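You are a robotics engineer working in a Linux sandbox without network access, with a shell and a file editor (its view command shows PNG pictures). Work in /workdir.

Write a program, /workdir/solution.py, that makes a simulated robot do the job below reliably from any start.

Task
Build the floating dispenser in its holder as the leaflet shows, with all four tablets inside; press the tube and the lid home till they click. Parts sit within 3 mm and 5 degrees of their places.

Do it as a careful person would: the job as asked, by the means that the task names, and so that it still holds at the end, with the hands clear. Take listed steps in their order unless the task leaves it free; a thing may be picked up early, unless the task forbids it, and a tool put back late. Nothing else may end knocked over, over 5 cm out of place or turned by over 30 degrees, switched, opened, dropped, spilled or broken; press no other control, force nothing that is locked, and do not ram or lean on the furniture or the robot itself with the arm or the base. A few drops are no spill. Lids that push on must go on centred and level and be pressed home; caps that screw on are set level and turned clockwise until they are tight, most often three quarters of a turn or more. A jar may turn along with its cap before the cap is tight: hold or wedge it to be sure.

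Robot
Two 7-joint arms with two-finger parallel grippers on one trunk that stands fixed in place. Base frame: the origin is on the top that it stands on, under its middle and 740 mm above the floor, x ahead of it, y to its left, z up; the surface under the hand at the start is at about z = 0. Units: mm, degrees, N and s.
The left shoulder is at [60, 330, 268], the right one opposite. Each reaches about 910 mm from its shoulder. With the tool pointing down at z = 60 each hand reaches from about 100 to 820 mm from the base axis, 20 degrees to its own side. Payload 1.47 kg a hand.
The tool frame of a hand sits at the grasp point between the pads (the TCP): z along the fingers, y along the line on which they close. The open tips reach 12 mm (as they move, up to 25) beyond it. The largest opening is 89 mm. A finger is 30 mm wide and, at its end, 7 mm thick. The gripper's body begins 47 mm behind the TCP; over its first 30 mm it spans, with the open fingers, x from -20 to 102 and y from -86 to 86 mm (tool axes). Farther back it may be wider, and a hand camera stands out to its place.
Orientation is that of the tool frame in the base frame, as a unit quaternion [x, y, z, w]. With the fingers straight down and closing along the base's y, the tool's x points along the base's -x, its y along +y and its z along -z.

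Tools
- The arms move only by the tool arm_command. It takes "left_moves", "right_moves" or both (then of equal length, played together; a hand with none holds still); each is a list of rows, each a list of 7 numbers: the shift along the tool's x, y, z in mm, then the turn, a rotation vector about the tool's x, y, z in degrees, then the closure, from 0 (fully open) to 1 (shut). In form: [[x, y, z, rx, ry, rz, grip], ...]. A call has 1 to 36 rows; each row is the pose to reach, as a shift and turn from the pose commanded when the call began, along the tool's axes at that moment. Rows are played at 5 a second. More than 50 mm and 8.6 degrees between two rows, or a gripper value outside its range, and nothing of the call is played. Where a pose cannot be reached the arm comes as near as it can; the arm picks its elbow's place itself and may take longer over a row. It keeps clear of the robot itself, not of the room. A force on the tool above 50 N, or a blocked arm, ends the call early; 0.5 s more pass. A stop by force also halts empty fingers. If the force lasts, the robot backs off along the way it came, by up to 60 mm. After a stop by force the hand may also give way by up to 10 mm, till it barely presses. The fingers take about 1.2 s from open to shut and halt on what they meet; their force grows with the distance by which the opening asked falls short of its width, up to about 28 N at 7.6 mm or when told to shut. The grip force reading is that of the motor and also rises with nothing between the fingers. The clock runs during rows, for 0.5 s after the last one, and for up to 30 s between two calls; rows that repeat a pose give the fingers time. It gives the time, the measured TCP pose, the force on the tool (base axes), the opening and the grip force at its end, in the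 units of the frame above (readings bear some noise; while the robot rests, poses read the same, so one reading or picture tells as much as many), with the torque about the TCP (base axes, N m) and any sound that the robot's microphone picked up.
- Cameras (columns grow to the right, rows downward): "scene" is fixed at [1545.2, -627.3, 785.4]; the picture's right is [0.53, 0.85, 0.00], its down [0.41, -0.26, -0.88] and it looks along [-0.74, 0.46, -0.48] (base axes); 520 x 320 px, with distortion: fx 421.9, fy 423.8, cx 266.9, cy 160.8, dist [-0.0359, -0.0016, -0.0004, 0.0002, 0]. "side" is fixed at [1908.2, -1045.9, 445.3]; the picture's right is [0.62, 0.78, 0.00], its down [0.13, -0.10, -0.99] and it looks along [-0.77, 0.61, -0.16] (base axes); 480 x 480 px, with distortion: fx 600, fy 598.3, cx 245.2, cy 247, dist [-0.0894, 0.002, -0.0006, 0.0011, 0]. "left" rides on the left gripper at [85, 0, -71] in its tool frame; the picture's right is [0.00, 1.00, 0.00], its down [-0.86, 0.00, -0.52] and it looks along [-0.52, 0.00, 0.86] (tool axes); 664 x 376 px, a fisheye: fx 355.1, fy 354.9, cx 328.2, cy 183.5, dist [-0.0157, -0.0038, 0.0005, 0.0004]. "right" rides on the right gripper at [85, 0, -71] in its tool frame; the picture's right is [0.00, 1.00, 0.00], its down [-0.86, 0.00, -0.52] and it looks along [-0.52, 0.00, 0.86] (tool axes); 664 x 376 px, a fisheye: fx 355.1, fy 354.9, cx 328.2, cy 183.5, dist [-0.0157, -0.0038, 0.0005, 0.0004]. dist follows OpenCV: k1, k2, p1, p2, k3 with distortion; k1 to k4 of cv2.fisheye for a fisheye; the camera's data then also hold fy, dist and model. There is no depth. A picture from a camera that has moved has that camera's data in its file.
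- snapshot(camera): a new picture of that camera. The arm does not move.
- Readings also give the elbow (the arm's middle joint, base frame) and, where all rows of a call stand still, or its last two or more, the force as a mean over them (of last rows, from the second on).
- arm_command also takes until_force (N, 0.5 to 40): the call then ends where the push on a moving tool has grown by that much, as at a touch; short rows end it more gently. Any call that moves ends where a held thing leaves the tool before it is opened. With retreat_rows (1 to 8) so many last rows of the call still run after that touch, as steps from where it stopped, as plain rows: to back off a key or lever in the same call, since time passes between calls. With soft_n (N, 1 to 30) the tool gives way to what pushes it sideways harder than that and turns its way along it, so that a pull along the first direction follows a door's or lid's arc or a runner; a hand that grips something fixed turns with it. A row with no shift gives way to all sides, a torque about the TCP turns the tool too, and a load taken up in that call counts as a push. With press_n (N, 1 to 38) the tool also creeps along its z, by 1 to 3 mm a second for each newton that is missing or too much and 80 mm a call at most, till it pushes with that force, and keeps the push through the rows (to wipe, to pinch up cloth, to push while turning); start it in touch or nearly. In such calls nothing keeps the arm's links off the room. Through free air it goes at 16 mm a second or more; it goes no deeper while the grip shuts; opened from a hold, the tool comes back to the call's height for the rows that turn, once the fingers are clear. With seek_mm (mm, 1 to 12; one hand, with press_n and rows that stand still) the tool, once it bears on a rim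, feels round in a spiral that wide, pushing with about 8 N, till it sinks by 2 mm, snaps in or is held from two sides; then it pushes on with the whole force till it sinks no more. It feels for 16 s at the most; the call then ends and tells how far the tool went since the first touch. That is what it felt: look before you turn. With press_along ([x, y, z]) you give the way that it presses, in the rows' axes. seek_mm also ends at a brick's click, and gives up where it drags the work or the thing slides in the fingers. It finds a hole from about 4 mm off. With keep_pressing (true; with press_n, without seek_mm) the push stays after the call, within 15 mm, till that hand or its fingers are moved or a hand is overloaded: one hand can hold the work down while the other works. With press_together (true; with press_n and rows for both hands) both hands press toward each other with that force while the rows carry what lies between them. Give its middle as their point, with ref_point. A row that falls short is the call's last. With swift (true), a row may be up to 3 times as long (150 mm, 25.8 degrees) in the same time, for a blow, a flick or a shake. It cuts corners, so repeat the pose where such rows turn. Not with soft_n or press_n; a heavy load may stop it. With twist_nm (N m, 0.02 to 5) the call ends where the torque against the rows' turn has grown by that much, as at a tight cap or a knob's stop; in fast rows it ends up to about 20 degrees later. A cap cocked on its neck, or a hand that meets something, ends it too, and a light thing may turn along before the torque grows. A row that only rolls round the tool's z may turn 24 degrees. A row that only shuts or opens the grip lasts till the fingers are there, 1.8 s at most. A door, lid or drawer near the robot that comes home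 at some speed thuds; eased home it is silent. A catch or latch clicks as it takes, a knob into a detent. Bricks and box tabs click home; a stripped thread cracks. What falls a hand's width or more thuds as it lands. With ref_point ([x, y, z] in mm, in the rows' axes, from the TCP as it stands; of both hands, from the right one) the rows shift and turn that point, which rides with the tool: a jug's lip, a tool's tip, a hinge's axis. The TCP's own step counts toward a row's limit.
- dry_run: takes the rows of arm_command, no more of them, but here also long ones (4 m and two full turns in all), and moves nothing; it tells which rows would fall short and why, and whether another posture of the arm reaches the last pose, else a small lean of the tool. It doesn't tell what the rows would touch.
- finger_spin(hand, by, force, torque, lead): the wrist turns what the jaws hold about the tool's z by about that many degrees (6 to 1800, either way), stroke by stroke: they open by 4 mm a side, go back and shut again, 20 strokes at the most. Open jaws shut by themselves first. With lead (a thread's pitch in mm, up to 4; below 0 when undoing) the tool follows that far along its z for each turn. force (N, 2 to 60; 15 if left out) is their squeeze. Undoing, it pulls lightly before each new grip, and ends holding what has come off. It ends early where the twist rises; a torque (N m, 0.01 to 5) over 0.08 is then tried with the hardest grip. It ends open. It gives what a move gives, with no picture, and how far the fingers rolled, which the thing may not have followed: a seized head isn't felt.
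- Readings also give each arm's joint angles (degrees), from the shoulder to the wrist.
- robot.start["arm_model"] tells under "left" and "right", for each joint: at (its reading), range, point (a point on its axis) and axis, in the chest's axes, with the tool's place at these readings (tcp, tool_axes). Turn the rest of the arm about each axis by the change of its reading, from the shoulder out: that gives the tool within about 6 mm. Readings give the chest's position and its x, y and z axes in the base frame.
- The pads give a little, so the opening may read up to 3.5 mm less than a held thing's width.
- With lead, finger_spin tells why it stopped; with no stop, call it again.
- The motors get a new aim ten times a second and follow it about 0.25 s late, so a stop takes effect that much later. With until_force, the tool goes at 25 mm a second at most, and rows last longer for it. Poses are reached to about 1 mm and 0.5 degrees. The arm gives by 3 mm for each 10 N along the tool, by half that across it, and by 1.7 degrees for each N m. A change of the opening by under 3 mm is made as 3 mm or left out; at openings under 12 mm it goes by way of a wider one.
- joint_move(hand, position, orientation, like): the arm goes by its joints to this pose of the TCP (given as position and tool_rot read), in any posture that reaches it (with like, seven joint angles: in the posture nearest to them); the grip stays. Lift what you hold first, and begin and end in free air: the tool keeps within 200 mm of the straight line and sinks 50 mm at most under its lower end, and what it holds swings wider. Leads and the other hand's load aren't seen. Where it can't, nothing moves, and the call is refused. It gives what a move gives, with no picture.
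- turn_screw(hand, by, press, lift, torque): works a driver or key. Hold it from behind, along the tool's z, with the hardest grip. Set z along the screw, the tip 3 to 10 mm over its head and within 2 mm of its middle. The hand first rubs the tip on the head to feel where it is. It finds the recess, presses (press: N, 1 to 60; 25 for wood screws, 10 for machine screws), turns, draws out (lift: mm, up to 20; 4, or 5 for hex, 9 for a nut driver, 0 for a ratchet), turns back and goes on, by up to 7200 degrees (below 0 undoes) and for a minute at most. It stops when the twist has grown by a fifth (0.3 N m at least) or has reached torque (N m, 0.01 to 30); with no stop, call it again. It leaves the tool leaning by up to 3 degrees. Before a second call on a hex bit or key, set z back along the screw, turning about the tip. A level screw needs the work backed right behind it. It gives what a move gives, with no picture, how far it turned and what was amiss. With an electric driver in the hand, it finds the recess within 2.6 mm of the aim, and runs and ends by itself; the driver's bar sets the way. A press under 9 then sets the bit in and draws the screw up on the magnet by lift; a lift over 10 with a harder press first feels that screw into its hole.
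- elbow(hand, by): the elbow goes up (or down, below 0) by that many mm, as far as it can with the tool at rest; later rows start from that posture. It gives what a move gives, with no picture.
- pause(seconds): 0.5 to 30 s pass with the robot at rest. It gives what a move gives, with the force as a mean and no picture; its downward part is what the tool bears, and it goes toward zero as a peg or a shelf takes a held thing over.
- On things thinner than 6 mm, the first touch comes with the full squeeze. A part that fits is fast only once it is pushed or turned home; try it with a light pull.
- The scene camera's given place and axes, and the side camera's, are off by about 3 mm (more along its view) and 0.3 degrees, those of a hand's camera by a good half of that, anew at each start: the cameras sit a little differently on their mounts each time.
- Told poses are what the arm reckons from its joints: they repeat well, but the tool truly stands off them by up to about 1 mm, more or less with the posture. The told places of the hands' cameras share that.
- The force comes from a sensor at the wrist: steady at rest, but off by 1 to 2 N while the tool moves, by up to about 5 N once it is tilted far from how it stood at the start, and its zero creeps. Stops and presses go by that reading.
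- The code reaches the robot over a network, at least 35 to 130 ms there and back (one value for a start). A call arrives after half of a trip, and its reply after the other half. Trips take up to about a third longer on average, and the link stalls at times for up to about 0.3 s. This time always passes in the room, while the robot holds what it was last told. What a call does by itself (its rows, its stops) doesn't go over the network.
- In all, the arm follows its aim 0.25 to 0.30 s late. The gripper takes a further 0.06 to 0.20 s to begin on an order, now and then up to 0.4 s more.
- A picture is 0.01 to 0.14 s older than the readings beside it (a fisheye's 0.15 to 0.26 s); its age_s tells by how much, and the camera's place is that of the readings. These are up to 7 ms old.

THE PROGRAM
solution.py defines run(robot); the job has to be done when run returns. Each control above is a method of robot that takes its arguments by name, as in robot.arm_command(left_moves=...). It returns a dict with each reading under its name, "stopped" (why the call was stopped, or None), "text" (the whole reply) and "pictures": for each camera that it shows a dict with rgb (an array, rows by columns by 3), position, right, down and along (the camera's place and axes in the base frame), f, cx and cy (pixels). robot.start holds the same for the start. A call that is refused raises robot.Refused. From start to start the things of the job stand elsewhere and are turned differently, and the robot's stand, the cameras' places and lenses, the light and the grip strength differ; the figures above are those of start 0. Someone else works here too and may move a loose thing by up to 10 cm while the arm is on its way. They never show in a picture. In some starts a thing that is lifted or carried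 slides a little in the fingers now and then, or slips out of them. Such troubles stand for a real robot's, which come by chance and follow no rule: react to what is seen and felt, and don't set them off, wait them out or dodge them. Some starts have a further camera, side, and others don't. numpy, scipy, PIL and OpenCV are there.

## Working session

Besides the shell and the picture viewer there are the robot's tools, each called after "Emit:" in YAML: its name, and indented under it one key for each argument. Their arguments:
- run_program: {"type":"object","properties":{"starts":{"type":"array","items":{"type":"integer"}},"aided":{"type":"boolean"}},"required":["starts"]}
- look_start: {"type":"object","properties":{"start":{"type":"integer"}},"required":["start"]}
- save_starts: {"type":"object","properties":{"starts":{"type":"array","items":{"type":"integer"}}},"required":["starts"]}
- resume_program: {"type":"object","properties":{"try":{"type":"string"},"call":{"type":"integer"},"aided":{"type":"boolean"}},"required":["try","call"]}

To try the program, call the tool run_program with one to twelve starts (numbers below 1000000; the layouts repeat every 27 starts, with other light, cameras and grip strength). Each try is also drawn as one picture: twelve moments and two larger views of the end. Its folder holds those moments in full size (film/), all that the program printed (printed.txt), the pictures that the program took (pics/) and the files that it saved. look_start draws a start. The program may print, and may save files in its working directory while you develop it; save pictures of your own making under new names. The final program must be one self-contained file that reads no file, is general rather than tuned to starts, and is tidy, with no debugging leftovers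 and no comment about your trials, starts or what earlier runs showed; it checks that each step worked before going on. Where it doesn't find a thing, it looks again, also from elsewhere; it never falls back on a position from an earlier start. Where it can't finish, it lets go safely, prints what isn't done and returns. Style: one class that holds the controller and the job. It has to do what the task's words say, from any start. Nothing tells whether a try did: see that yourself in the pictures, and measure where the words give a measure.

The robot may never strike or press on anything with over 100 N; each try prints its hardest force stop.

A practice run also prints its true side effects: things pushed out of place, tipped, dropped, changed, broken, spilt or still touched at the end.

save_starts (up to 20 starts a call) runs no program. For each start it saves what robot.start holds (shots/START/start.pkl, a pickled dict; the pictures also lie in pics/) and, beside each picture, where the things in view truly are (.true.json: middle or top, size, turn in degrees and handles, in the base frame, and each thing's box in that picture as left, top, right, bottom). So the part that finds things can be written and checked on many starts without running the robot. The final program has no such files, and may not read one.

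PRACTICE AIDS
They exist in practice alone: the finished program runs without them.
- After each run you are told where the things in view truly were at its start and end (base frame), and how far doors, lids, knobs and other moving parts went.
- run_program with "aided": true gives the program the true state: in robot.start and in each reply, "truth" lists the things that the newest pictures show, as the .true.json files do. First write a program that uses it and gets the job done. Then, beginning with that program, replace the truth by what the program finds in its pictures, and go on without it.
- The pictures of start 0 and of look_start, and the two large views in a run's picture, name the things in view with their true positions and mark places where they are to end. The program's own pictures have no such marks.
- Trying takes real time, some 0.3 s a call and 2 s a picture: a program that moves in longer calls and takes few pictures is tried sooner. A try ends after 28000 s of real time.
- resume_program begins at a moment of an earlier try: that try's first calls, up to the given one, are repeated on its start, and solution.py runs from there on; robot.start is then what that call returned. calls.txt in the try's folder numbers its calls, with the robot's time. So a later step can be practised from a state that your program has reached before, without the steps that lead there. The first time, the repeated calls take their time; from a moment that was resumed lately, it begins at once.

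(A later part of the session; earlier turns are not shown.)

```bash
cd /workdir && cat src/50_arms.py && sed -n 1,330p src/60_job.py
```

```text
# ------------------------------------------------------------------------------------------
# Arm postures and free space
# ------------------------------------------------------------------------------------------
def arm_chain(model, readings):
    """An arm's joints in the base frame."""
    chest, chest_axes = np.array(readings["chest position"], float), np.array(readings["chest axes"], float)
    axes = unit(np.array(model["axis"], float) @ chest_axes)
    cross = np.array([np.cross(np.eye(3), axis) for axis in axes])
    return SimpleNamespace(
        zero=np.array(model["at"], float), limits=np.array(model["range"], float), axes=axes, cross=cross,
        square=cross @ cross, points=np.array(model["point"], float) @ chest_axes + chest,
        tcp=np.array(model["tcp"], float) @ chest_axes + chest,
        rot=(np.array(model["tool_axes"], float) @ chest_axes).T)


def forward(chain, angles):
    """Tool position and orientation, and each joint's place and axis."""
    change = np.radians(angles - chain.zero)[:, None, None]
    turns = np.eye(3) + np.sin(change) * chain.cross + (1 - np.cos(change)) * chain.square
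    rot, shift, points, axes = np.eye(3), np.zeros(3), np.empty((7, 3)), np.empty((7, 3))
    for index in range(7):
        points[index], axes[index] = rot @ chain.points[index] + shift, rot @ chain.axes[index]
        rot = rot @ turns[index]
        shift = points[index] - rot @ chain.points[index]
    return rot @ chain.tcp + shift, rot @ chain.rot, points, axes


def follow(chain, angles, pos, rot, elbow_up=False):
    """The joint angles that the arm takes on moving to a pose, or None if it can't get there."""
    for _ in range(25 if elbow_up else 6):
        tcp, now, points, axes = forward(chain, angles)
        error = np.concatenate([(pos - tcp) / 300, np.radians(turn_between(now, rot))])
        jacobian = np.vstack([np.cross(axes, tcp - points).T / 300, axes.T])
        if elbow_up:
            error, jacobian = np.append(error, -np.radians(angles[2])), np.vstack([jacobian, np.eye(7)[2]])
        if np.linalg.norm(error) < 2e-3:
            inside = (angles > chain.limits[:, 0] + 5).all() and (angles < chain.limits[:, 1] - 5).all()
            return angles if inside and angles[3] > STRAIGHTEST_ELBOW else None
        step = np.degrees(jacobian.T @ np.linalg.solve(jacobian @ jacobian.T + 1e-5 * np.eye(len(error)), error))
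        angles = angles + step / max(1.0, abs(step).max() / 25)
    return None


def polar(chain, hand, pos, rot):
    """A pose as azimuth about the shoulder, radius, height, wrist roll and tilt."""
    offset, (yaw, tilt) = pos - chain.points[0], yaw_and_tilt(rot)
    azimuth = heading(offset)
    return np.array([azimuth, np.hypot(*offset[:2]), pos[2], SIDE[hand] * (yaw - azimuth) % 360, tilt])


def cartesian(chain, hand, place):
    azimuth, radius, height, roll, tilt = place
    pos = chain.points[0] * [1, 1, 0] + radius * level(azimuth) + height * UP
    return pos, attitude(azimuth + SIDE[hand] * roll, tilt)


def natural_posture(chain, hand, pos, rot):
    """Joint angles for a pose with the elbow up, or None."""
    azimuth, _, _, roll, _ = polar(chain, hand, pos, rot)
    return follow(chain, np.array([-SIDE[hand] * azimuth, 10, 0, 110, 0, 60, roll - 180.0]), pos, rot, True)


def ways_between(begin, end):
    """Lines through polar places from one to another: the direct one, then ever wider detours."""
    yield begin, end
    top = max(begin[2], end[2])
    for height in (top, top + 50, 240, top + 110, 310, top + 200):
        for widest, nearest, farthest, lean in ((180, 0, 999, 1), (180, 300, 560, 1), (50, 400, 520, 1),
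                                                (50, 380, 480, 0), (180, 520, 560, 0)):
            yield begin, *(np.array([np.clip(each[0], -widest, widest), np.clip(each[1], nearest, farthest), height,
                                     each[3], each[4] * lean]) for each in (begin, end)), end


def sweep(chain, hand, begin, end):
    """Poses a row apart on the line between two polar places."""
    change = end - begin
    length = np.linalg.norm([np.radians(change[0]) * max(begin[1], end[1]), change[1], change[2]])
    rotation = np.hypot(change[0] + SIDE[hand] * change[3], change[4])
    count = int(np.ceil(max(length / ROW_SHIFT, rotation / ROW_TURN) - 0.01))
    return [cartesian(chain, hand, begin + change * step / count) for step in range(1, count + 1)]


def hand_balls(opening):
    """The fingers and the rest of the hand as balls (x, y, z, radius) in the tool frame."""
    tip, half = tip_reach(opening), opening / 2
    fingers = [(x, side * (half + 3.5), tip - back, 4) for side in (-1, 1) for x in (-11, 0, 11) for back in (4, 14)]
    fingers += [(x, side * (half + 7), tip - back, 8) for side in (-1, 1) for x in (-8, 8) for back in (27, 42)]
    body = [(0, side * (half + 22), z, 20) for side in (-1, 1) for z in (-45, -68)]
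    body += [(0, y, -88, 38) for y in (-25, 25)] + [(0, 0, -130, 48), (0, 0, -180, 52), (55, 0, -110, 20)]
    body += [(84, y, z, 21) for y in (-14, 14) for z in (-68, -85)]
    return np.array(fingers, float), np.array(body, float)


def arm_balls(chain, angles):
    """The upper arm, the elbow's housings, the forearm and the wrist as balls."""
    _, _, points, axes = forward(chain, angles)
    shoulder, elbow, wrist = points[1], points[3], points[5]
    shares = np.linspace(0, 1, 6)[1:, None]
    centres = [shoulder + shares * (elbow - shoulder), elbow + shares * (wrist - elbow),
               elbow + 70 * axes[3], elbow - 45 * axes[3], wrist + 40 * axes[5], wrist - 40 * axes[5], points[6]]
    return np.column_stack([np.vstack(centres), [75] * 5 + [85, 80, 70, 60, 60] + [50] * 5])


def shoulder_balls(chain, angles):
    """An arm's pedestal and the housings of its shoulder, with the room that the robot keeps round them."""
    _, _, points, axes = forward(chain, angles)
    upper_arm = points[1] + 130 * unit(points[3] - points[1])
    return np.array([[*points[1] + along * axes[1], 75] for along in (-70, 0, 70)]
                    + [[*upper_arm + along * axes[1], 50] for along in (-90, 90)]
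                    + [[*points[1][:2], height, PEDESTAL_RADIUS] for height in range(0, 240, 40)])


def placed_balls(balls, pos, rot):
    return np.column_stack([balls[:, :3] @ rot.T + pos, balls[:, 3]])


def drum(centre, axis, radius, height):
    """Distance function of a cylinder."""
    def distance(points):
        along = (points - centre) @ axis
        out = np.linalg.norm(points - centre - along[:, None] * axis, axis=1) - radius
        over = abs(along) - height / 2
        return np.hypot(np.maximum(out, 0), np.maximum(over, 0)) + np.minimum(np.maximum(out, over), 0)
    return distance


def block(faces):
    """Distance function of a convex solid given as (point, outward normal) of each face."""
    normals = np.array([normal for _, normal in faces])
    offsets = np.array([np.dot(point, normal) for point, normal in faces])
    return lambda points: (points @ normals.T - offsets).max(1)


def ball_cluster(balls):
    return lambda points: (np.linalg.norm(points[:, None] - balls[:, :3], axis=-1) - balls[:, 3]).min(1)


def box(low, high, centre=(0.0, 0.0, 0.0), yaw=0.0):
    axes = turn([0, 0, yaw]).T
    return [(centre + np.array(corner) @ axes, sign * axis) for corner, sign in ((low, -1), (high, 1)) for axis in axes]


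def part_solid(part):
    return drum(part.centre, part.axis, PARTS[part.kind].radius, PARTS[part.kind].height)


def floor_at(height):
    return block([(height * UP, UP)])


def holder_solids(holder):
    centre = np.array([*holder[:2], 0.0])
    pieces = [block(box((-PLATE_HALF, -PLATE_HALF, -99), (PLATE_HALF, PLATE_HALF, PLATE_TOP), centre, holder[2]))]
    pieces += [drum(place * [1, 1, 0], UP, BOLT_RADIUS, 2 * BOLT_TOP) for place in bolt_places(holder)]
    return dict(plate=lambda points: np.min([piece(points) for piece in pieces], axis=0),
                socket=drum(centre, UP, SOCKET_RADIUS, 2 * SOCKET_TOP))


def furniture(holder, leaflet, wall):
    """Distance functions of the holder, the leaflet, the wall and the robot's camera mast."""
    edge, lean = np.array([*leaflet[:2], 0.0]), np.radians(LEAFLET_LEAN)
    board = (edge, np.sin(lean) * UP - np.cos(lean) * level(leaflet[2]))
    stand = box((-5, -LEAFLET_HALF - 5, -99), (LEAFLET_DEPTH, LEAFLET_HALF + 5, LEAFLET_TOP), edge, leaflet[2])
    return dict(
        holder_solids(holder), leaflet=block(stand + [board]), wall=block([(wall[0] * wall[1], -wall[0])]),
        mast_foot=drum(np.zeros(3), UP, 53, 90), mast_plate=block(box((-130, -28, 75), (79, 28, 107))),
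        mast=drum(np.array([-85.0, 0.0, 400.0]), unit(np.array([-85.0, 0.0, 294.0])), 24, 720))


def clearances(balls, obstacles):
    """Least gap to each obstacle, for each of several sets of balls."""
    flat = np.reshape(balls, (-1, 4))
    return np.array([(distance(flat[:, :3]) - flat[:, 3]).reshape(len(balls), -1).min(1) for distance in obstacles])


def is_clear(gaps, room):
    """Whether a move keeps that much room, or no less than it has at its ends."""
    return (gaps.min(1) > np.minimum(gaps[:, [0, -1]].min(1) - 2, room)).all()


def grasp_position(part, rot, lowest, floor):
    """Where the TCP goes to take a part across its axis, the fingers ending `lowest` short of its
    far end and no lower than `floor`."""
    shape = PARTS[part.kind]
    far = -part.axis if part.axis @ rot[:, 2] < 0.1 else part.axis
    sin, cos = abs(far @ rot[:, 0]), max(far @ rot[:, 2], 1e-3)
    aside, depth = min(10.0, 15 * sin / cos), 10 * sin ** 2
    pad = [np.sign(far @ rot[:, 0]) * aside, 0.0, tip_reach(shape.width) - depth]
    pos = part.centre + far * (shape.height / 2 - lowest - (15 - aside) * sin - depth * cos) - rot @ pad
    corner = pos[2] + tip_reach(shape.width) * rot[2, 2] - 15 * abs(rot[2, 0])
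    return pos + UP * max(0.0, floor - corner)


def shifting_grip(part):
    """How far short of its far end the fingers take a part that is only to be shifted or turned."""
    return PARTS[part.kind].grip if is_perched(part) else PARTS[part.kind].lowest


def hover_position(part, pos, rot):
    """The place clear of the table's things from which the hand goes to `pos` at a part."""
    way = unit(UP - rot[:, 2])
    top = part.centre[2] + (PARTS[part.kind].radius if is_lying(part) else PARTS[part.kind].height / 2)
    return pos + way * max(40.0, (max(LOOSE_TOP + 45, top + 50) - pos[2]) / way[2])


def pushing_position(disc, way, rot):
    """Where the TCP goes for the shut fingers to stand a little behind the upper half of a disc on its edge."""
    tips = placed_balls(hand_balls(0.0)[0], np.zeros(3), rot)
    tips = tips[tips[:, 2] < tips[:, 2].min() + 15]
    ahead, low = (tips[:, :3] @ way + tips[:, 3]).max(), (tips[:, 2] - tips[:, 3]).min()
    return disc.centre - way * (PARTS[disc.kind].height / 2 + 8 + ahead) + UP * (6 - low)


def in_tool(part, pos, rot):
    return thing(part.kind, (part.centre - pos) @ rot, part.axis @ rot)


def in_base(part, pos, rot):
    return thing(part.kind, pos + rot @ part.centre, rot @ part.axis)


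def swung(held, angle, slide):
    """A held part after it has swung between the finger pads and slid along its axis."""
    pad, rot = np.array([0.0, 0.0, tip_reach(PARTS[held.kind].width) - 10]), turn([0, angle, 0])
    return thing(held.kind, pad + rot @ (held.centre - slide * held.axis - pad), rot @ held.axis)


def righting_tilt(held, goal=0.0):
    """The least tilt of the tool at which the axis of the part that it holds slants by `goal`."""
    axis = TOOL_DOWN @ held.axis
    lean = np.degrees(np.arctan2(axis[0], axis[2]))
    return min(wrap(lean - goal), wrap(lean + goal), key=abs)


def part_balls(part):
    points = circles(PARTS[part.kind].outline, 12)[0] @ frame_along(part.axis).T + part.centre
    return np.column_stack([points, np.full(len(points), 2.0)])


def looking_at(point, distance, rot, off_axis):
    """TCP position from which the hand's camera sees a point so many degrees off the fingers' direction."""
    sight = rot @ [-np.sin(np.radians(off_axis)), 0.0, np.cos(np.radians(off_axis))]
    return point - distance * sight - rot @ CAMERA_PLACE


# ------------------------------------------------------------------------------------------
# The job
# ------------------------------------------------------------------------------------------
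class Setback(Exception):
    """A step went otherwise than planned; the job goes on from a fresh look."""


class Cramped(Setback):
    """No plan was found within the usual margins."""


class HeldUp(Setback):
    """The arm did not follow its rows, though it met nothing."""


class DispenserBuilder:
    """Drives the robot and keeps track of the job. One hand works at a time while the other is parked."""

    def __init__(self, robot):
        self.robot, self.readings = robot, robot.start
        self.chains = {hand: arm_chain(robot.start["arm_model"][hand], robot.start) for hand in HANDS}
        self.opening = dict.fromkeys(HANDS, FULL_OPENING)
        self.mounts = {hand: np.zeros(6) for hand in HANDS}
        self.calibrated = set()
        self.sockets = {}            # the dispenser's axis, as each hand has seen it since the last step
        self.parking, self.parked_arm = {}, {}
        self.active = None           # the hand that is away from its parking place
        self.held = None             # the part in the active hand, in the tool frame
        self.loose, self.built = [], []
        self.unchecked = None        # the hand that has yet to see the last of the built parts in its place
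        self.clicked = False         # since the last part went in
        self.setbacks = 0            # likewise
        self.slack = 0.0             # how much of the room kept round the robot itself may be used up
        self.faults = []             # what is amiss with the parts that are in
        self.barred = []             # poses at which a hand was held up
        self.refused = []            # postures from which the elbow could not be set right
        self.chance = np.random.default_rng(0)
        self.focus = np.zeros(3)     # where a missing part is looked for first
        self.retrieving = False      # whether the last attempt broke off while a fallen part was being retrieved
        self.holder = self.table = self.furniture = None
        # The last three are raised where a picture shows too little to measure anything in it.
        self.mishaps = (Setback, robot.Refused, ValueError, IndexError, cv2.error)

    def note(self, text):
        print(f"{self.readings['clock']:6.1f} s  {text}")

    # ---- readings and plain moves ------------------------------------------------------------
    def pose(self, hand):
        return (np.array(self.readings[hand + "_position"], float),
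                Rotation.from_quat(self.readings[hand + "_tool_rot"]).as_matrix())

    def angles(self, hand):
        return np.array(self.readings[hand + "_joint angles"], float)
< truncated lines 299-312 >
...lines()[0])
            if self.held and self.width(hand) < PARTS[self.held.kind].width - 12:
                self.debug("slip", stopped, self.pose(hand)[0], self.width(hand))
                raise Setback(f"the {self.held.kind} slipped out of the fingers")
            if stopped and options:
                return True
            miss = np.linalg.norm(self.pose(hand)[0] - poses[:first + CALL_ROWS][-1][0])
            if stopped or (miss > 12 and "press_n" not in options):
                self.debug("short", hand, self.pose(hand)[0], poses[:first + CALL_ROWS][-1][0], self.angles(hand), self.readings["text"].splitlines()[-2][:200])
                self.barred += [(hand, *self.pose(hand)), (hand, *poses[-1])]
                raise Setback(stopped) if stopped else HeldUp("the arm fell short")
        return False

    def straight(self, hand, pos, rot=None, step=ROW_SHIFT, **options):
        """Goes to a pose along a straight line, in rows of at most `step`."""
        begin, facing = self.pose(hand)
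        rotation = np.zeros(3) if rot is None else turn_between(facing, rot)
        count = int(np.ceil(max(np.linalg.norm(pos - begin) / step, np.linalg.norm(rotation) / ROW_TURN, 1)))
        shares = np.minimum(np.arange(1, count + 2) / count, 1)
        return self.play(hand, [(begin + share * (pos - begin), turn(share * rotation) @ facing) for share in shares],
                         **options)

    def settle(self, hand, pos, rot):
        """Goes to a pose nearby and corrects what the arm leaves over."""
        for _ in range(4):
            if np.linalg.norm(self.pose(hand)[0] - pos) < 0.45:
                break
            self.straight(hand, pos, rot, step=15)

    def feel(self, hand, pos, force, rot=None):
        """Goes slowly towards a place; tells whether something was touched on the way."""
        return self.straight(hand, pos, rot, step=5, until_force=force)

    def set_fingers(self, hand, opening):
        self.opening[hand] = min(opening, FULL_OPENING)
        self.play(hand, [self.pose(hand)] * 3)

    def joint_move(self, hand, pos, rot, posture):
        self.readings = self.robot.joint_move(
            hand=hand, position=pos.tolist(), orientation=Rotation.from_matrix(rot).as_quat().tolist(),
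            like=posture.tolist())
        if self.readings["stopped"]:
            raise Setback(self.readings["stopped"])

    def look(self, hand):
        picture = self.robot.snapshot(camera=hand)["pictures"][hand]
        self.debug_picture(hand)
        return remounted(make_view(picture, self.width(hand)), self.mounts[hand])

    # ---- free space and routes -----------------------------------------------------------------
    def obstacles(self, hand, without=()):
        """What is in the way of a hand, apart from some parts and pieces of furniture."""
        return ([distance for name, distance in self.furniture.items() if name not in without]
                + [part_solid(part) for part in self.loose + self.built if not any(part is each for each in without)]
                + [drum(self.chains[hand].points[0] * [1, 1, 0], UP, PEDESTAL_RADIUS - self.slack / 3, 680)]
                + [self.parked_solid(OTHER[hand])])

    def parked_solid(self, hand):
        return ball_cluster(self.parked_arm[hand] - [0, 0, 0, self.slack])

    def arm_gaps(self, hand, postures):
        """Gaps between the arm's links and the room, the assembly and the other arm."""
        things = [*self.furniture.values(), *map(part_solid, self.built), floor_at(0.0)]
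        return clearances([arm_balls(self.chains[hand], each) for each in postures],
                          things + [self.parked_solid(OTHER[hand])])

    def hand_gaps(self, hand, poses, opening, held=None, without=(), floor=None):
        """Gaps between the hand, with what it holds, and all else. The fingers may come down to the
        table, unless a `floor` is given that they are to stay above."""
        fingers, body = hand_balls(opening)
        balls = np.vstack([fingers, body] + ([part_balls(held)] if held else []))
        gaps = clearances([placed_balls(balls, *pose) for pose in poses], self.obstacles(hand, without))
        lifted = [placed_balls(body if floor is None else balls, *pose) for pose in poses]
        return np.vstack([gaps, clearances(lifted, [floor_at(floor or 0.0)])])

    def postures_along(self, hand, angles, poses):
        """The postures that the arm takes along poses, or None if it can't follow them."""
        postures = [angles]
        for pos, rot in poses:
            postures.append(follow(self.chains[hand], postures[-1], pos, rot))
            if postures[-1] is None or abs(postures[-1] - postures[-2]).max() > 25:
                return None
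        return postures

    def spare(self, hand, pos, rot, *ends):
        """The least room (mm) and joint range (degrees) that the arm, with its elbow up, has to spare
        on its way from a pose to some places; below zero if it can't go there."""
        postures = [natural_posture(self.chains[hand], hand, pos, rot)]
        for end in ends if postures[0] is not None else ():
            line = np.linspace(pos, end, int(np.linalg.norm(end - pos) / 30) + 2)[1:]
            postures += self.postures_along(hand, postures[0], [(place, rot) for place in line]) or [None]
        if any(each is None for each in postures):
            return -1.0
        elbow, wrist = np.array(postures)[:, [3, 5]].T
        return min(elbow.min() - STRAIGHTEST_ELBOW - 3, 171 + self.slack / 6 - elbow.max(), wrist.min() - 12,
                   self.arm_gaps(hand, postures).min() - 9)

    def workable(self, options, now=True):
        """Sorts options (cost, hand, pos, rot, ends, ...) and leaves those that the arm can do, the
        easy ones first. With `now`, there has to be a way from where it is to the first of `ends`;
        without, only easy ones count."""
        tight = []
        for option in sorted(options, key=lambda each: each[0]):
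            spare = self.spare(*option[1:4], *option[4])
            if 0 <= spare < 8:
                tight.append(option)
            elif spare >= 8 and (not now or self.route(option[1], option[4][0], option[3]) is not None):
                yield option
        yield from (each for each in tight if now and self.route(each[1], each[4][0], each[3]) is not None)

    def can_swing(self, hand, first, last):
        """Whether there is room to go from one posture to another by the joints."""
        between = np.linspace(first, last, 7)
        poses = [forward(self.chains[hand], each)[:2] for each in between]
        gaps = self.hand_gaps(hand, poses, self.width(hand), self.held)
        return is_clear(gaps, 15) and is_clear(self.arm_gaps(hand, between), 8)

    def with_elbow_up(self, hand, angles):
        """A posture without the elbow's sideways drift, if that matters and there is room to take it."""
        chain = self.chains[hand]
        posture = follow(chain, angles, *forward(chain, angles)[:2], elbow_up=True)
        was_refused = any(abs(each - angles).max() < 4 for each in self.refused)
        if posture is None or abs(posture - angles).max() < 8 or was_refused:
            return angles
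        return posture if self.can_swing(hand, angles, posture) else angles

    def route(self, hand, pos, rot):
        """The lowest clear way to a pose, as legs between which the elbow is set right, or None."""
        chain, angles = self.chains[hand], self.angles(hand)
        begin, end = polar(chain, hand, *self.pose(hand)), polar(chain, hand, pos, rot)
        begin[3] = angles[6] + 180 + wrap(begin[3] - angles[6] - 180)
        opening = max(self.width(hand), self.opening[hand])
        for corners in ways_between(begin, end):
            legs = [leg for leg in (sweep(chain, hand, *pair) for pair in zip(corners, corners[1:])) if leg]
            poses = sum(legs, [self.pose(hand)])
            if not is_clear(self.hand_gaps(hand, poses, opening, self.held, floor=LOOSE_TOP), 20):
                continue
            postures = [angles]
            for leg in legs:
                more = self.postures_along(hand, self.with_elbow_up(hand, postures[-1]), leg)
                if more is None:
                    break
                postures += more
            else:
                gaps = self.arm_gaps(hand, postures)
                if is_clear(gaps, 8) and gaps[:, -1].min() > 5 and postures[-1][5] > 0:
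                    return legs
        return None

    def raise_elbow(self, hand):
        """Sets the elbow right where that is due; tells whether the arm is now as planned."""
        angles = self.angles(hand)
        posture = self.with_elbow_up(hand, angles)
        try:
            if posture is not angles:
                self.joint_move(hand, *self.pose(hand), posture)
        except self.robot.Refused:
            self.debug("refused", hand, angles, posture)
            self.refused.append(angles)
            return False
        return True

    def travel(self, hand, pos, rot):
        """Moves a hand through free air, after parking the other one."""
        if self.active not in (hand, None):
            self.park(self.active)
        legs = self.route(hand, pos, rot)
        if legs is None:
            raise Cramped("no clear way for the arm")
        self.active = hand
        for leg in legs:
            if not self.raise_elbow(hand):
                return self.travel(hand, pos, rot)
            self.play(hand, leg + leg[-1:])
        self.raise_elbow(hand)

    def park(self, hand):
        """Takes a hand to its parking place, by its joints if there is no other way."""
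        chain, roll = self.chains[hand], np.clip(self.angles(hand)[6] + 180, 45, 315)
        pos, rot = cartesian(chain, hand, [*self.parking[hand], roll, 0.0])
        try:
            self.travel(hand, pos, rot)
        except (Cramped, HeldUp):
            posture = natural_posture(chain, hand, pos, rot)
            if not self.can_swing(hand, self.angles(hand), posture):
                raise
            self.joint_move(hand, pos, rot, posture)
        self.active = hand if self.held else None

    def choose_parking(self, hand):
        """A place high up and as far to the hand's own side as the wall allows."""
        chain = self.chains[hand]
        for outward, radius in ((40, 390), (25, 390), (10, 390), (0, 360), (-10, 320), (-20, 320)):
            place = [SIDE[hand] * outward, radius, 380.0]
            poses = [cartesian(chain, hand, [*place, roll, 0.0]) for roll in range(45, 360, 45)]
            body = [placed_balls(hand_balls(FULL_OPENING)[1], *pose) for pose in poses]
            posture = natural_posture(chain, hand, *poses[3])
            balls = np.vstack([*body, arm_balls(chain, posture)])
            if (clearances([balls], self.furniture.values()).min() > 12
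                    and clearances(body, self.furniture.values()).min() > 25):
                break
        self.parking[hand] = place
        self.parked_arm[hand] = np.vstack([balls + [0, 0, 0, 15], shoulder_balls(chain, posture)])

    def effort(self, hand, pos, rot):
        """Rough cost of bringing a hand to a pose. It grows near the arm's limits and where the hand
        was held up before, and after setbacks it is blurred so that other choices get their turn."""
        now, then = (polar(self.chains[hand], hand, *pose) for pose in (self.pose(hand), (pos, rot)))
        strain = (max(0.0, abs(then[3] - 180) - 135) / 10 + max(0.0, abs(then[1] - 440) - 150) / 50
                  + max(0.0, -SIDE[hand] * then[0] - 55) / 10)
        strain += 5 * sum(other == hand and np.linalg.norm(place - pos) < 100
                          and np.linalg.norm(turn_between(facing, rot)) < 35 for other, place, facing in self.barred)
        return (abs(then[3] - self.angles(hand)[6] - 180) / 90 + abs(then[0] - now[0]) / 90 + strain
                + 2 * (hand != self.active) + self.setbacks * self.chance.random())

    # ---- looking -------------------------------------------------------------------------------
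    def survey(self):
        """Looks over the table with both hands and finds the furniture and the parts."""
        order = sorted(HANDS, key=lambda hand: SIDE[hand] * self.pose(hand)[0][1])
        for hand in order:
            self.straight(hand, np.maximum(self.pose(hand)[0], [-np.inf, -np.inf, LEAFLET_TOP + 65]))
        views, leaflet = [], None
        for count, (place, tilt) in enumerate(SURVEY_POSES, 1):
            for hand in order:
                pos, rot = np.array(place, float) * [1, SIDE[hand], 1], attitude(0.0, tilt)
                self.joint_move(hand, pos, rot, natural_posture(self.chains[hand], hand, pos, rot))
                views.append(self.look(hand))
            if count >= 2:
                self.holder, leaflet = find_holder(views), find_leaflet(views)
                if self.holder is not None and leaflet is not None:
                    break
        else:
            raise Setback("the holder and the leaflet were not both found")
        self.table = cv2.convexHull(GROUND[ground_maps(views)["table"] > 0].astype(np.float32))
        self.furniture = furniture(self.holder, leaflet, find_wall(views, self.holder, leaflet))
        self.debug_room = (leaflet, find_wall(views, self.holder, leaflet))
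        self.update(views)
        self.debug("holder", self.holder, len(self.loose))
        for hand in HANDS:
            self.choose_parking(hand)
        for hand in HANDS:
            self.park(hand)

    def is_open_table(self, place, margin=0.0):
        """Whether a place is on the table, within reach and clear of the furniture."""
        shoulders = min(np.hypot(*(place - chain.points[0])[:2]) for chain in self.chains.values())
        point = np.array([[place[0], place[1], 20.0]])
        return (cv2.pointPolygonTest(self.table, (float(place[0]), float(place[1])), True) > 25 + margin
                and 75 + margin < shoulders < 950
                and all(self.furniture[name](point)[0] > 8 + margin for name in ("leaflet", "socket", "mast_foot")))

    def update(self, views):
        """Brings the list of loose parts up to date with what some views show."""
        wanted = [LOOKS_LIKE.get(kind, kind) for kind in BUILD_ORDER[len(self.built):]]
        kept = [part for part in self.loose if not any(is_gone(view, part) for view in views)]
        self.loose = []
        for part in find_parts(views, wanted, self.is_open_table, self.built):
            twins = [old for old in kept if np.linalg.norm(old.centre - part.centre) < 30]
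            kept = [old for old in kept if not any(old is twin for twin in twins)]
            for twin in twins:
                part.pointing, part.tints = part.pointing + twin.pointing, part.tints + twin.tints
            if part.pointing @ part.axis < 0:
                part.axis = other_way_round(part)
            known = sum(other.kind == part.kind for other in self.loose + kept)
```

```bash
cd /workdir && sed -n 330,690p src/60_job.py
```

```text
            known = sum(other.kind == part.kind for other in self.loose + kept)
            is_missing = known < wanted.count(part.kind) + (part.kind == "tablet")
            is_piece = part.kind == "tablet" and any(
                covers(part.view, old, part.centre, 2) for old in kept if old.kind in ("tube", "float"))
            if twins or (not is_piece and (part.match > 0.8 or is_missing)):
                self.loose.append(part)
        self.loose += kept

    def forget(self, *parts):
        self.loose = [each for each in self.loose if not any(each is part for part in parts)]

    def viewpoints(self, point, distance, tilts, off_axis, hands=HANDS, yaws=range(0, 360, 15), nearest=0):
        """Poses at least `nearest` ahead of the trunk from which a hand's camera looks at a point. Those
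        that are handy and have nothing in the line of sight come first."""
        options = []
        for hand in hands:
            obstacles = self.obstacles(hand)
            for rank, rot in ((rank, attitude(yaw, tilt)) for rank, tilt in enumerate(tilts) for yaw in yaws):
                pos = looking_at(point, distance, rot, off_axis)
                if pos[0] > nearest and self.hand_gaps(hand, [(pos, rot)], FULL_OPENING, floor=LOOSE_TOP).min() > 20:
                    sight = np.linspace(point, pos + rot @ CAMERA_PLACE, 24)
                    hidden = not is_clear(np.array([gap(sight) for gap in obstacles]), 15)
                    options.append((self.effort(hand, pos, rot) + 2 * rank + 6 * hidden, hand, pos, rot, [pos]))
        return (option[1:4] for option in self.workable(options))

    def look_round(self, point, distance, tilts, hands):
        """Looks at a point from up to five sides; gives the views so far after each."""
        views, yaws = [], []
        while len(views) < 5:
            others = [yaw for yaw in range(0, 360, 15)
                      if all(abs(wrap(yaw - each)) > 55 + 30 * (len(yaws) < 3) for each in yaws)]
            hand, pos, rot = next(self.viewpoints(point, distance, tilts, 20, hands, others), (None, None, None))
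            if hand is None:
                return
            self.opening[hand] = FULL_OPENING
            self.travel(hand, pos, rot)
            views.append(self.look(hand))
            yaws.append(yaw_and_tilt(rot)[0])
            yield views

    def calibrate(self, hand):
        """Measures the holder and the mount of a hand's camera from several sides."""
        for views in self.look_round(np.array([*self.holder[:2], BOLT_TOP]), 210, (0, -20), [hand]):
            result = fit_holder_and_mount(views, self.holder) if len(views) >= 3 else None
            if result:
                self.holder, self.mounts[hand] = result[0], self.mounts[hand] + result[1]
                self.sockets[hand] = self.holder[:2]
                self.furniture.update(holder_solids(self.holder))
                self.calibrated.add(hand)
                self.debug("calibrated", hand, *result, len(views))
                return
        self.note(f"setback: the {hand} hand has no good view of the holder")

    def search_holder(self, kind):
        """Looks on and round the holder for a part that has fallen there; gives it if it is off the table."""
        middle = np.array([*self.holder[:2], 0.0])
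        *_, views = [], *self.look_round(middle + UP * self.mouth() / 3, 230 + self.mouth() / 2, (12, 0), HANDS)
        places = middle + np.mgrid[-130:131:4, -130:131:4, 8:self.mouth() + 50:4].reshape(3, -1).T
        known = self.built + [part for part in self.loose if part.kind != LOOKS_LIKE.get(kind, kind)
                              or np.linalg.norm((part.centre - middle)[:2]) > PLATE_HALF + 50]
        supports = [*holder_solids(self.holder).values(), *map(part_solid, self.built)]
        part = find_perched(views, kind, places, supports, known) if views else None
        self.debug("fallen", kind, len(views), self.pics, *([part.centre, part.axis, part.support, part.gap, is_perched(part)] if part else []))
        return part if part and part.support > 0.35 and part.gap < 4 and is_perched(part) else None

    def candidates(self, kind):
        """The loose parts that may be of a kind. The ballast is the disc with the least tint."""
        parts = [part for part in self.loose if part.kind == LOOKS_LIKE.get(kind, kind)]
        if kind != "ballast" or not parts:
            return parts
        tint, palest = min(((np.median(part.tints or TINT_LIMIT), part) for part in parts), key=lambda each: each[0])
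        return [palest] if tint < TINT_LIMIT or len(parts) > BUILD_ORDER.count("tablet") else []

    def search(self, kind):
        """Looks over the table, outwards from the focus, till a part of that kind is in sight."""
        cells = np.array([[*cell, 10.0] for cell in GROUND[::8, ::8].reshape(-1, 2)])
        cells, views = cells[[self.is_open_table(cell) for cell in cells]], []
        while len(cells) and not self.candidates(kind):
            point = cells[np.linalg.norm(cells - self.focus, axis=1).argmin()]
            unseen = np.linalg.norm(cells - point, axis=1) > 60
            for hand, pos, rot in self.viewpoints(point, 400, (-15, 10), 22, nearest=170):
                self.opening[hand] = FULL_OPENING
                self.travel(hand, pos, rot)
                view = self.look(hand)
                views.append(view)
                self.update([view])
                unseen &= ~(in_picture(view, project(view, cells), 45) & ~behind_fingers(view, cells, 6.0)
                            & (sight_lines(view, project(view, cells))[:, 2] < -0.7))
                break
            cells = cells[unseen]
        if kind in DROPPED_IN and not self.candidates(kind):
            for view in views:
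                self.loose += find_on_edge(view, self.is_open_table, self.loose + self.built)
            self.debug("on edge", *(np.array([*each.centre, heading(each.axis), each.match]) for each in self.loose if is_on_edge(each)))
        if not self.candidates(kind):
            self.focus = np.array([*self.holder[:2], 0.0])
            if kind == BUILD_ORDER[len(self.built)] and self.active:
                self.count_in(self.active)
            raise Setback(f"no {kind} is on the table")

    def locate(self, hand, part):
        """Measures a loose part from close by; None if it is no longer there."""
        view = self.look(hand)
        self.update([view])
        near = [each for each in self.loose
                if each.kind == part.kind and np.linalg.norm(each.centre - part.centre) < 30]
        for each in near:
            fit = fit_at_rest(view, each)
            match = outline_match(view, fit, 1.0, 3)[0]
            self.debug("locate", each.kind, fit.centre, fit.centre - each.centre, slant(each.axis), slant(fit.axis), fit.support, float(match), each.tints[:2], each.pointing @ each.axis, self.pics)
            if match + fit.support > 0.9:
                each.centre, each.axis = fit.centre, fit.axis
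                each.pointing = fit.axis if each.kind in OPEN_END else each.pointing
                return each
        self.forget(*near)
        return None

    def measure_held(self, hand):
        """Measures how the part sits in the fingers; tells whether that worked."""
        view, (pos, rot) = self.look(hand), self.pose(hand)

        def fitted(guess, doubt):
            twists = twists_along(rot, (0, 3.0 * doubt), (2, 3.0 * doubt), (4, 5.0 * doubt), (1, 0.7), (3, 0.5))
            return fit_edges([view], in_base(guess, pos, rot), twists, 3)

        best = fitted(self.held, 1)
        if best.support < 0.55:
            wider = fitted(self.held, 3)
            best = wider if wider.support > max(best.support + 0.1, 0.42) else best
        if best.support < 0.4 and best.kind == "tube":
            fits = [fitted(swung(self.held, angle, slide), 2)
                    for angle in range(-150, 151, 15) for slide in (0, 18, 36)]
            best = max((fit for fit in fits if fit.support > 0.5 and fit.edges > 100),
                       key=lambda fit: (fit.support - 0.3) * fit.edges, default=best)
        self.debug("held", best.kind, in_tool(best, pos, rot).centre, in_tool(best, pos, rot).centre - self.held.centre, righting_tilt(in_tool(best, pos, rot)), best.support, self.width(hand), self.pics)
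        if best.support > 0.3:
            self.held = in_tool(best, pos, rot)
        return best.support > 0.3

    def inspect(self, hand):
        """Looks down on the assembly and measures where its axis stands. Gives the view if that worked
        and if most views show the newest part, where that is unchecked, in its place; otherwise None."""
        top, votes = max(self.built, key=top_of), 0
        point = np.array([*top.centre[:2], top_of(top)])
        tilts = (-15,) if self.unchecked and self.built[-1].kind == "tablet" else (-15, 0)
        self.opening[hand] = FULL_OPENING
        for _, pos, rot in islice(self.viewpoints(point, 135, tilts, 17, [hand]), 0, 12, 4):
            self.travel(hand, pos, rot)
            view = self.look(hand)
            fit = fit_from_above(view, top)
            newest = thing(self.built[-1].kind, [*fit.centre[:2], self.built[-1].centre[2]])
            self.debug("inspect", hand, top.kind, fit.centre, fit.support, self.built[-1].kind, len(self.built), self.pics, is_seated(view, newest), *([float(stack_height(view, newest) - top_of(newest)), np.array(tints([view], newest)), lies_flat(view, newest)] if newest.kind == "tablet" else []))
            if fit.support > 0.45:
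                votes += 1 if not self.unchecked or is_seated(view, newest) else -1
            if votes > 0:
                self.sockets[hand] = fit.centre[:2]
                for part in self.built:
                    part.centre[:2] = fit.centre[:2]
                return view
        return None

    def find_axis(self, hand):
        """Has a hand measure where the next part is to go."""
        if not self.built:
            self.calibrate(hand)
        elif not self.inspect(hand):
            raise Setback("the dispenser is not seen as it should be")

    # ---- planning ------------------------------------------------------------------------------
    def grasp_place(self, part, rot, lowest):
        """Where the TCP goes to take a part. Where room is short, the fingers stay above the plate and
        the flat parts while they take a lying sleeve or tube."""
        high = self.slack >= 20 and is_lying(part) and part.kind in ("sleeve", "tube")
        return grasp_position(part, rot, lowest, PARTS["lid"].height + 3.5 if high else 3.0)

    def grasps(self, part, lowest, hands, attitudes, without=(), penalty=lambda rot: 0.0):
        """The ways (cost, hand, orientation) to take a part, the best first. For a part that is
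        only thought to be there, `without` names the real one."""
        options, opening = [], min(PARTS[part.kind].width + FINGER_ROOM, FULL_OPENING)
        for hand in hands:
            for rot in attitudes:
                pos = self.grasp_place(part, rot, lowest)
                above = hover_position(part, pos, rot)
                if not 150 < np.linalg.norm((pos - 230 * rot[:, 2] - self.chains[hand].points[0])[:2]) < 760:
                    continue
                line = [(place, rot) for place in np.linspace(above, pos, 5)]
                gap = min(self.hand_gaps(hand, line, opening, without=[part, *without]).min(),
                          self.hand_gaps(hand, line[-1:], PARTS[part.kind].width, without=[part, *without]).min() + 1.5)
                if gap > 3 and (rot[2, 2] < -0.999 or is_clear(
                        self.hand_gaps(hand, line, opening, in_tool(part, pos, rot), [part, *without]), 3)):
                    cost = self.effort(hand, above, rot) + max(0.0, 16 - gap) / 3 + penalty(rot)
                    options.append((cost, hand, pos, rot, [above]))
        return ((cost, hand, rot) for cost, hand, _, rot, _ in self.workable(options, now=not without))

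    def direct_grasp(self, part, without=()):
        """The best way to take an upright part from straight above, or None."""
        attitudes = [attitude(yaw) for yaw in range(0, 360, 10) if slant(part.axis) < 20]
        hands = [hand for hand in HANDS if hand in self.calibrated]
        return next(self.grasps(part, PARTS[part.kind].grip, hands, attitudes, without), None)

    def shifting_grasps(self, part, goal, without=()):
        """The ways to take a part so that it can be left with its axis slanting by `goal`."""
        yaws = [yaw for yaw in heading(part.axis) + np.arange(0, 360, 10 if self.slack else 20)
                if abs(level(yaw + 90) @ part.axis) < 0.12]
        tilts, step = {}, (10 if is_lying(part) else 14) // (2 if self.slack else 1)
        for rot in (attitude(yaw, tilt) for yaw in yaws for tilt in range(-70, 71, step)):
            tilts[rot.tobytes()] = (rot, yaw_and_tilt(rot)[1], righting_tilt(in_tool(part, part.centre, rot), goal))
        return self.grasps(
            part, shifting_grip(part), HANDS, [rot for rot, _, last in tilts.values() if abs(last) < 88], without,
            lambda rot: sum((tilt / 35) ** 2 for tilt in tilts[rot.tobytes()][1:]))

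    def free_spots(self, place, radius, without):
        """Places with room for a part and the fingers round it, the nearest and roomiest first."""
        cells = np.array([[*cell, 10.0] for cell in GROUND[::5, ::5].reshape(-1, 2)])
        gap = np.min([distance(cells) for distance in self.obstacles(HANDS[0], without)], axis=0) - radius
        reach = np.array([np.linalg.norm((cells - chain.points[0])[:, :2], axis=1) for chain in self.chains.values()])
        cost = (np.linalg.norm(cells - place, axis=1) + 4 * np.maximum(70 - gap, 0)
                + 3 * np.maximum(abs(reach - 450) - 130, 0).min(0) + 4 * np.maximum(240 - cells[:, 0], 0)
                + 4 * np.maximum(200 - np.linalg.norm(cells[:, :2] - self.holder[:2], axis=1), 0)
                + sum(300 * (np.linalg.norm((cells - pos)[:, :2], axis=1) < 110) for _, pos, _ in self.barred))
        spots = []
        for index in np.argsort(cost):
            if gap[index] > 30 and self.is_open_table(cells[index], radius + 40) and all(
                    np.linalg.norm(cells[index] - spot) > 70 for spot in spots):
                spots.append(cells[index])
                yield cells[index]

    def resting_place(self, hand, held, goal, part):
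        """Where a hand can leave a part that it holds, or will hold, as `held`, the axis slanting by
        `goal`, for the work to go on from there: (the part's middle, the tool's yaw), or None."""
        shape, tilt, lying = PARTS[held.kind], righting_tilt(held, goal), 45 < goal < 135
        radius = max(shape.radius, shape.height / 2 * lying)
        opening = min(shape.width + FINGER_ROOM, FULL_OPENING)
        for spot in islice(self.free_spots(part.centre, radius, [part]), 14):
            options = []
            for yaw in range(0, 360, 20):
                rot = attitude(yaw, tilt)
                axis = rot @ held.axis
                left = thing(held.kind, resting(held.kind, spot, heading(axis) if lying else None).centre, axis)
                pos = left.centre - rot @ held.centre
                ends = [pos + UP * LIFT, hover_position(left, pos, rot)]
                line = [(place, rot) for end in ends for place in np.linspace(end, pos, 4)]
                gap = self.hand_gaps(hand, line, opening, without=[part]).min()
                if gap > 4:
                    cost = self.effort(hand, ends[0], rot) + max(0.0, 25 - gap) / 4
                    options.append((cost, hand, pos, rot, ends, left, yaw))
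            for *_, left, yaw in islice(self.workable(options, now=held is self.held), 5 if lying else 1):
                if goal > 135 or (next(self.shifting_grasps(left, 0.0, [part]), None) if lying
                                  else self.direct_grasp(left, [part])):
                    return left.centre, yaw
        return None

    def rearrangement(self, part):
        """How a part that can't be built in as it rests gets nearer to that:
        (hand, orientation to take it with, slant to leave it at), or None."""
        lying = lying_slant(part.kind)
        for goal in (0.0, lying) if is_lying(part) else (0.0,) if slant(part.axis) < 45 else (lying, 180.0):
            for _, hand, rot in islice(self.shifting_grasps(part, goal), 8):
                held = in_tool(part, self.grasp_place(part, rot, shifting_grip(part)), rot)
                if self.resting_place(hand, held, goal, part):
                    return hand, rot, goal
        return None

    def seat(self, hand, kind):
        """A part as it is to sit in the dispenser, by a hand's own measure of its axis."""
        shape = PARTS[kind]
        below = sum(part.kind == kind for part in self.built) * shape.height
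        return thing(kind, [*self.sockets.get(hand, self.holder[:2]), shape.seat + below + shape.height / 2])

    def mouth(self):
        """The height over which the next part has to be brought in."""
        return max([SOCKET_TOP, *map(top_of, self.built)])

    def holding_pose(self, centre, yaw, goal=0.0):
        """The tool's pose that brings the held part to a place, its axis slanting by `goal`."""
        rot = attitude(yaw, righting_tilt(self.held, goal))
        return centre - rot @ self.held.centre, rot

    def insertion_yaw(self, hand):
        """The best yaw of the tool for building the held part in."""
        shape, seat, options = PARTS[self.held.kind], self.seat(hand, self.held.kind), []
        for yaw in range(0, 360, 15):
            pos, rot = self.holding_pose(seat.centre, yaw)
            above = pos + UP * (self.mouth() + 30 - foot_of(seat))
            pos[2] = max(pos[2], self.mouth() + tip_reach(shape.width) - 15) if seat.kind in DROPPED_IN else pos[2]
            gap = self.hand_gaps(hand, [(above, rot), (pos, rot)], shape.width + 16,
                                 without=["plate", "socket", *self.built]).min()
            if gap > 8:
                options.append((self.effort(hand, above, rot) + max(0.0, 30 - gap) / 10, hand, pos, rot, [above], yaw))
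        for *_, yaw in self.workable(options):
            return yaw
        raise Cramped("the holder is out of this hand's reach")

    # ---- handling ------------------------------------------------------------------------------
    def approach(self, hand, part, rot, lowest):
        """Brings the open hand over a part."""
        self.focus, self.opening[hand] = part.centre.copy(), min(PARTS[part.kind].width + FINGER_ROOM, FULL_OPENING)
        self.travel(hand, hover_position(part, self.grasp_place(part, rot, lowest), rot), rot)

    def take(self, hand, part, rot, lowest, kind):
        """Looks at a part on the table from above it, takes it and lifts it."""
        self.approach(hand, part, rot, lowest)
        centre, axis = part.centre.copy(), part.axis.copy()
        seen = self.locate(hand, part)
        if (seen is None or np.linalg.norm(seen.centre - centre) > 14 or seen.axis @ axis < 0.97
                or not any(seen is each for each in self.candidates(kind))):
            raise Setback(f"the {kind} is not where or as it was seen")
        if is_lying(seen):
            rot = turn([0, 0, wrap(heading(seen.axis) - heading(axis))]) @ rot
        target = thing(kind, [*seen.centre[:2], rest_height(kind, is_lying(seen))], seen.axis)
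        self.lift(hand, seen, target, rot, lowest)

    def lift(self, hand, seen, target, rot, lowest):
        """Closes the fingers on a part that was `seen` and is taken for `target`, and lifts it."""
        kind, shape, pos = target.kind, PARTS[target.kind], self.grasp_place(target, rot, lowest)
        above = hover_position(seen, pos, rot)
        self.straight(hand, above, rot)
        if self.feel(hand, pos, 6.0) and np.linalg.norm(self.pose(hand)[0] - pos) > 2.5:
            self.barred.append((hand, pos, rot))
            self.straight(hand, above)
            raise Setback(f"the fingers met something on the way to the {kind}")
        self.set_fingers(hand, 0.0)
        width = self.width(hand)
        self.debug("grip", kind, width, self.readings[hand + "_grasp_force"], self.pose(hand)[0] - pos, "tilt", float(yaw_and_tilt(rot)[1]))
        if abs(width - shape.width + 0.7) > 3.2 or (kind == "ballast" and width > WIDEST_BALLAST):
            if kind == "ballast" and abs(width - PARTS["tablet"].width) < 1.6:
                seen.tints = [1.0] * 99   # by its width it is a tablet, whatever later views make of its tint
            self.set_fingers(hand, shape.width + FINGER_ROOM)
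            self.straight(hand, above)
            raise Setback(f"the fingers closed to {width:.1f} mm, which is no {kind}")
        self.forget(seen)
        self.held = in_tool(target, *self.pose(hand))
        self.held.centre[1], self.held.axis = 0.0, unit(self.held.axis * [1, 0, 1])
        self.straight(hand, above, step=25)
        self.measure_held(hand)

    def release(self, hand, room):
        width, self.held = PARTS[self.held.kind].width, None
        self.set_fingers(hand, width + room)

    def put_down(self, hand, goal):
        """Leaves the held part on a free spot, its axis slanting by `goal`."""
        place = self.resting_place(hand, self.held, goal, in_base(self.held, *self.pose(hand)))
        if place is None:
            raise Cramped(f"there is no room to put the {self.held.kind} down")
        pos, rot = self.holding_pose(*place, goal)
        self.travel(hand, pos + UP * LIFT, rot)
        self.measure_held(hand)
        pos, rot = self.holding_pose(*place, goal)
        if np.linalg.norm(turn_between(self.pose(hand)[1], rot)) > 25:
            raise Setback(f"the {self.held.kind} has swung in the fingers")
        self.straight(hand, pos + UP * (LIFT - 10), rot)
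        touched = self.feel(hand, pos - 12 * UP, 4.0)
        self.debug("put", self.held.kind, touched, self.pose(hand)[0] - pos, goal)
        if not touched or self.pose(hand)[0][2] > pos[2] + 10:
            self.barred.append((hand, pos, rot))
            raise Setback(f"the {self.held.kind} did not come down on the table")
        part = in_base(self.held, *self.pose(hand))
        self.release(hand, FINGER_ROOM)
        self.focus = part.centre
        self.loose.append(thing(LOOKS_LIKE.get(part.kind, part.kind), place[0], part.axis,
```

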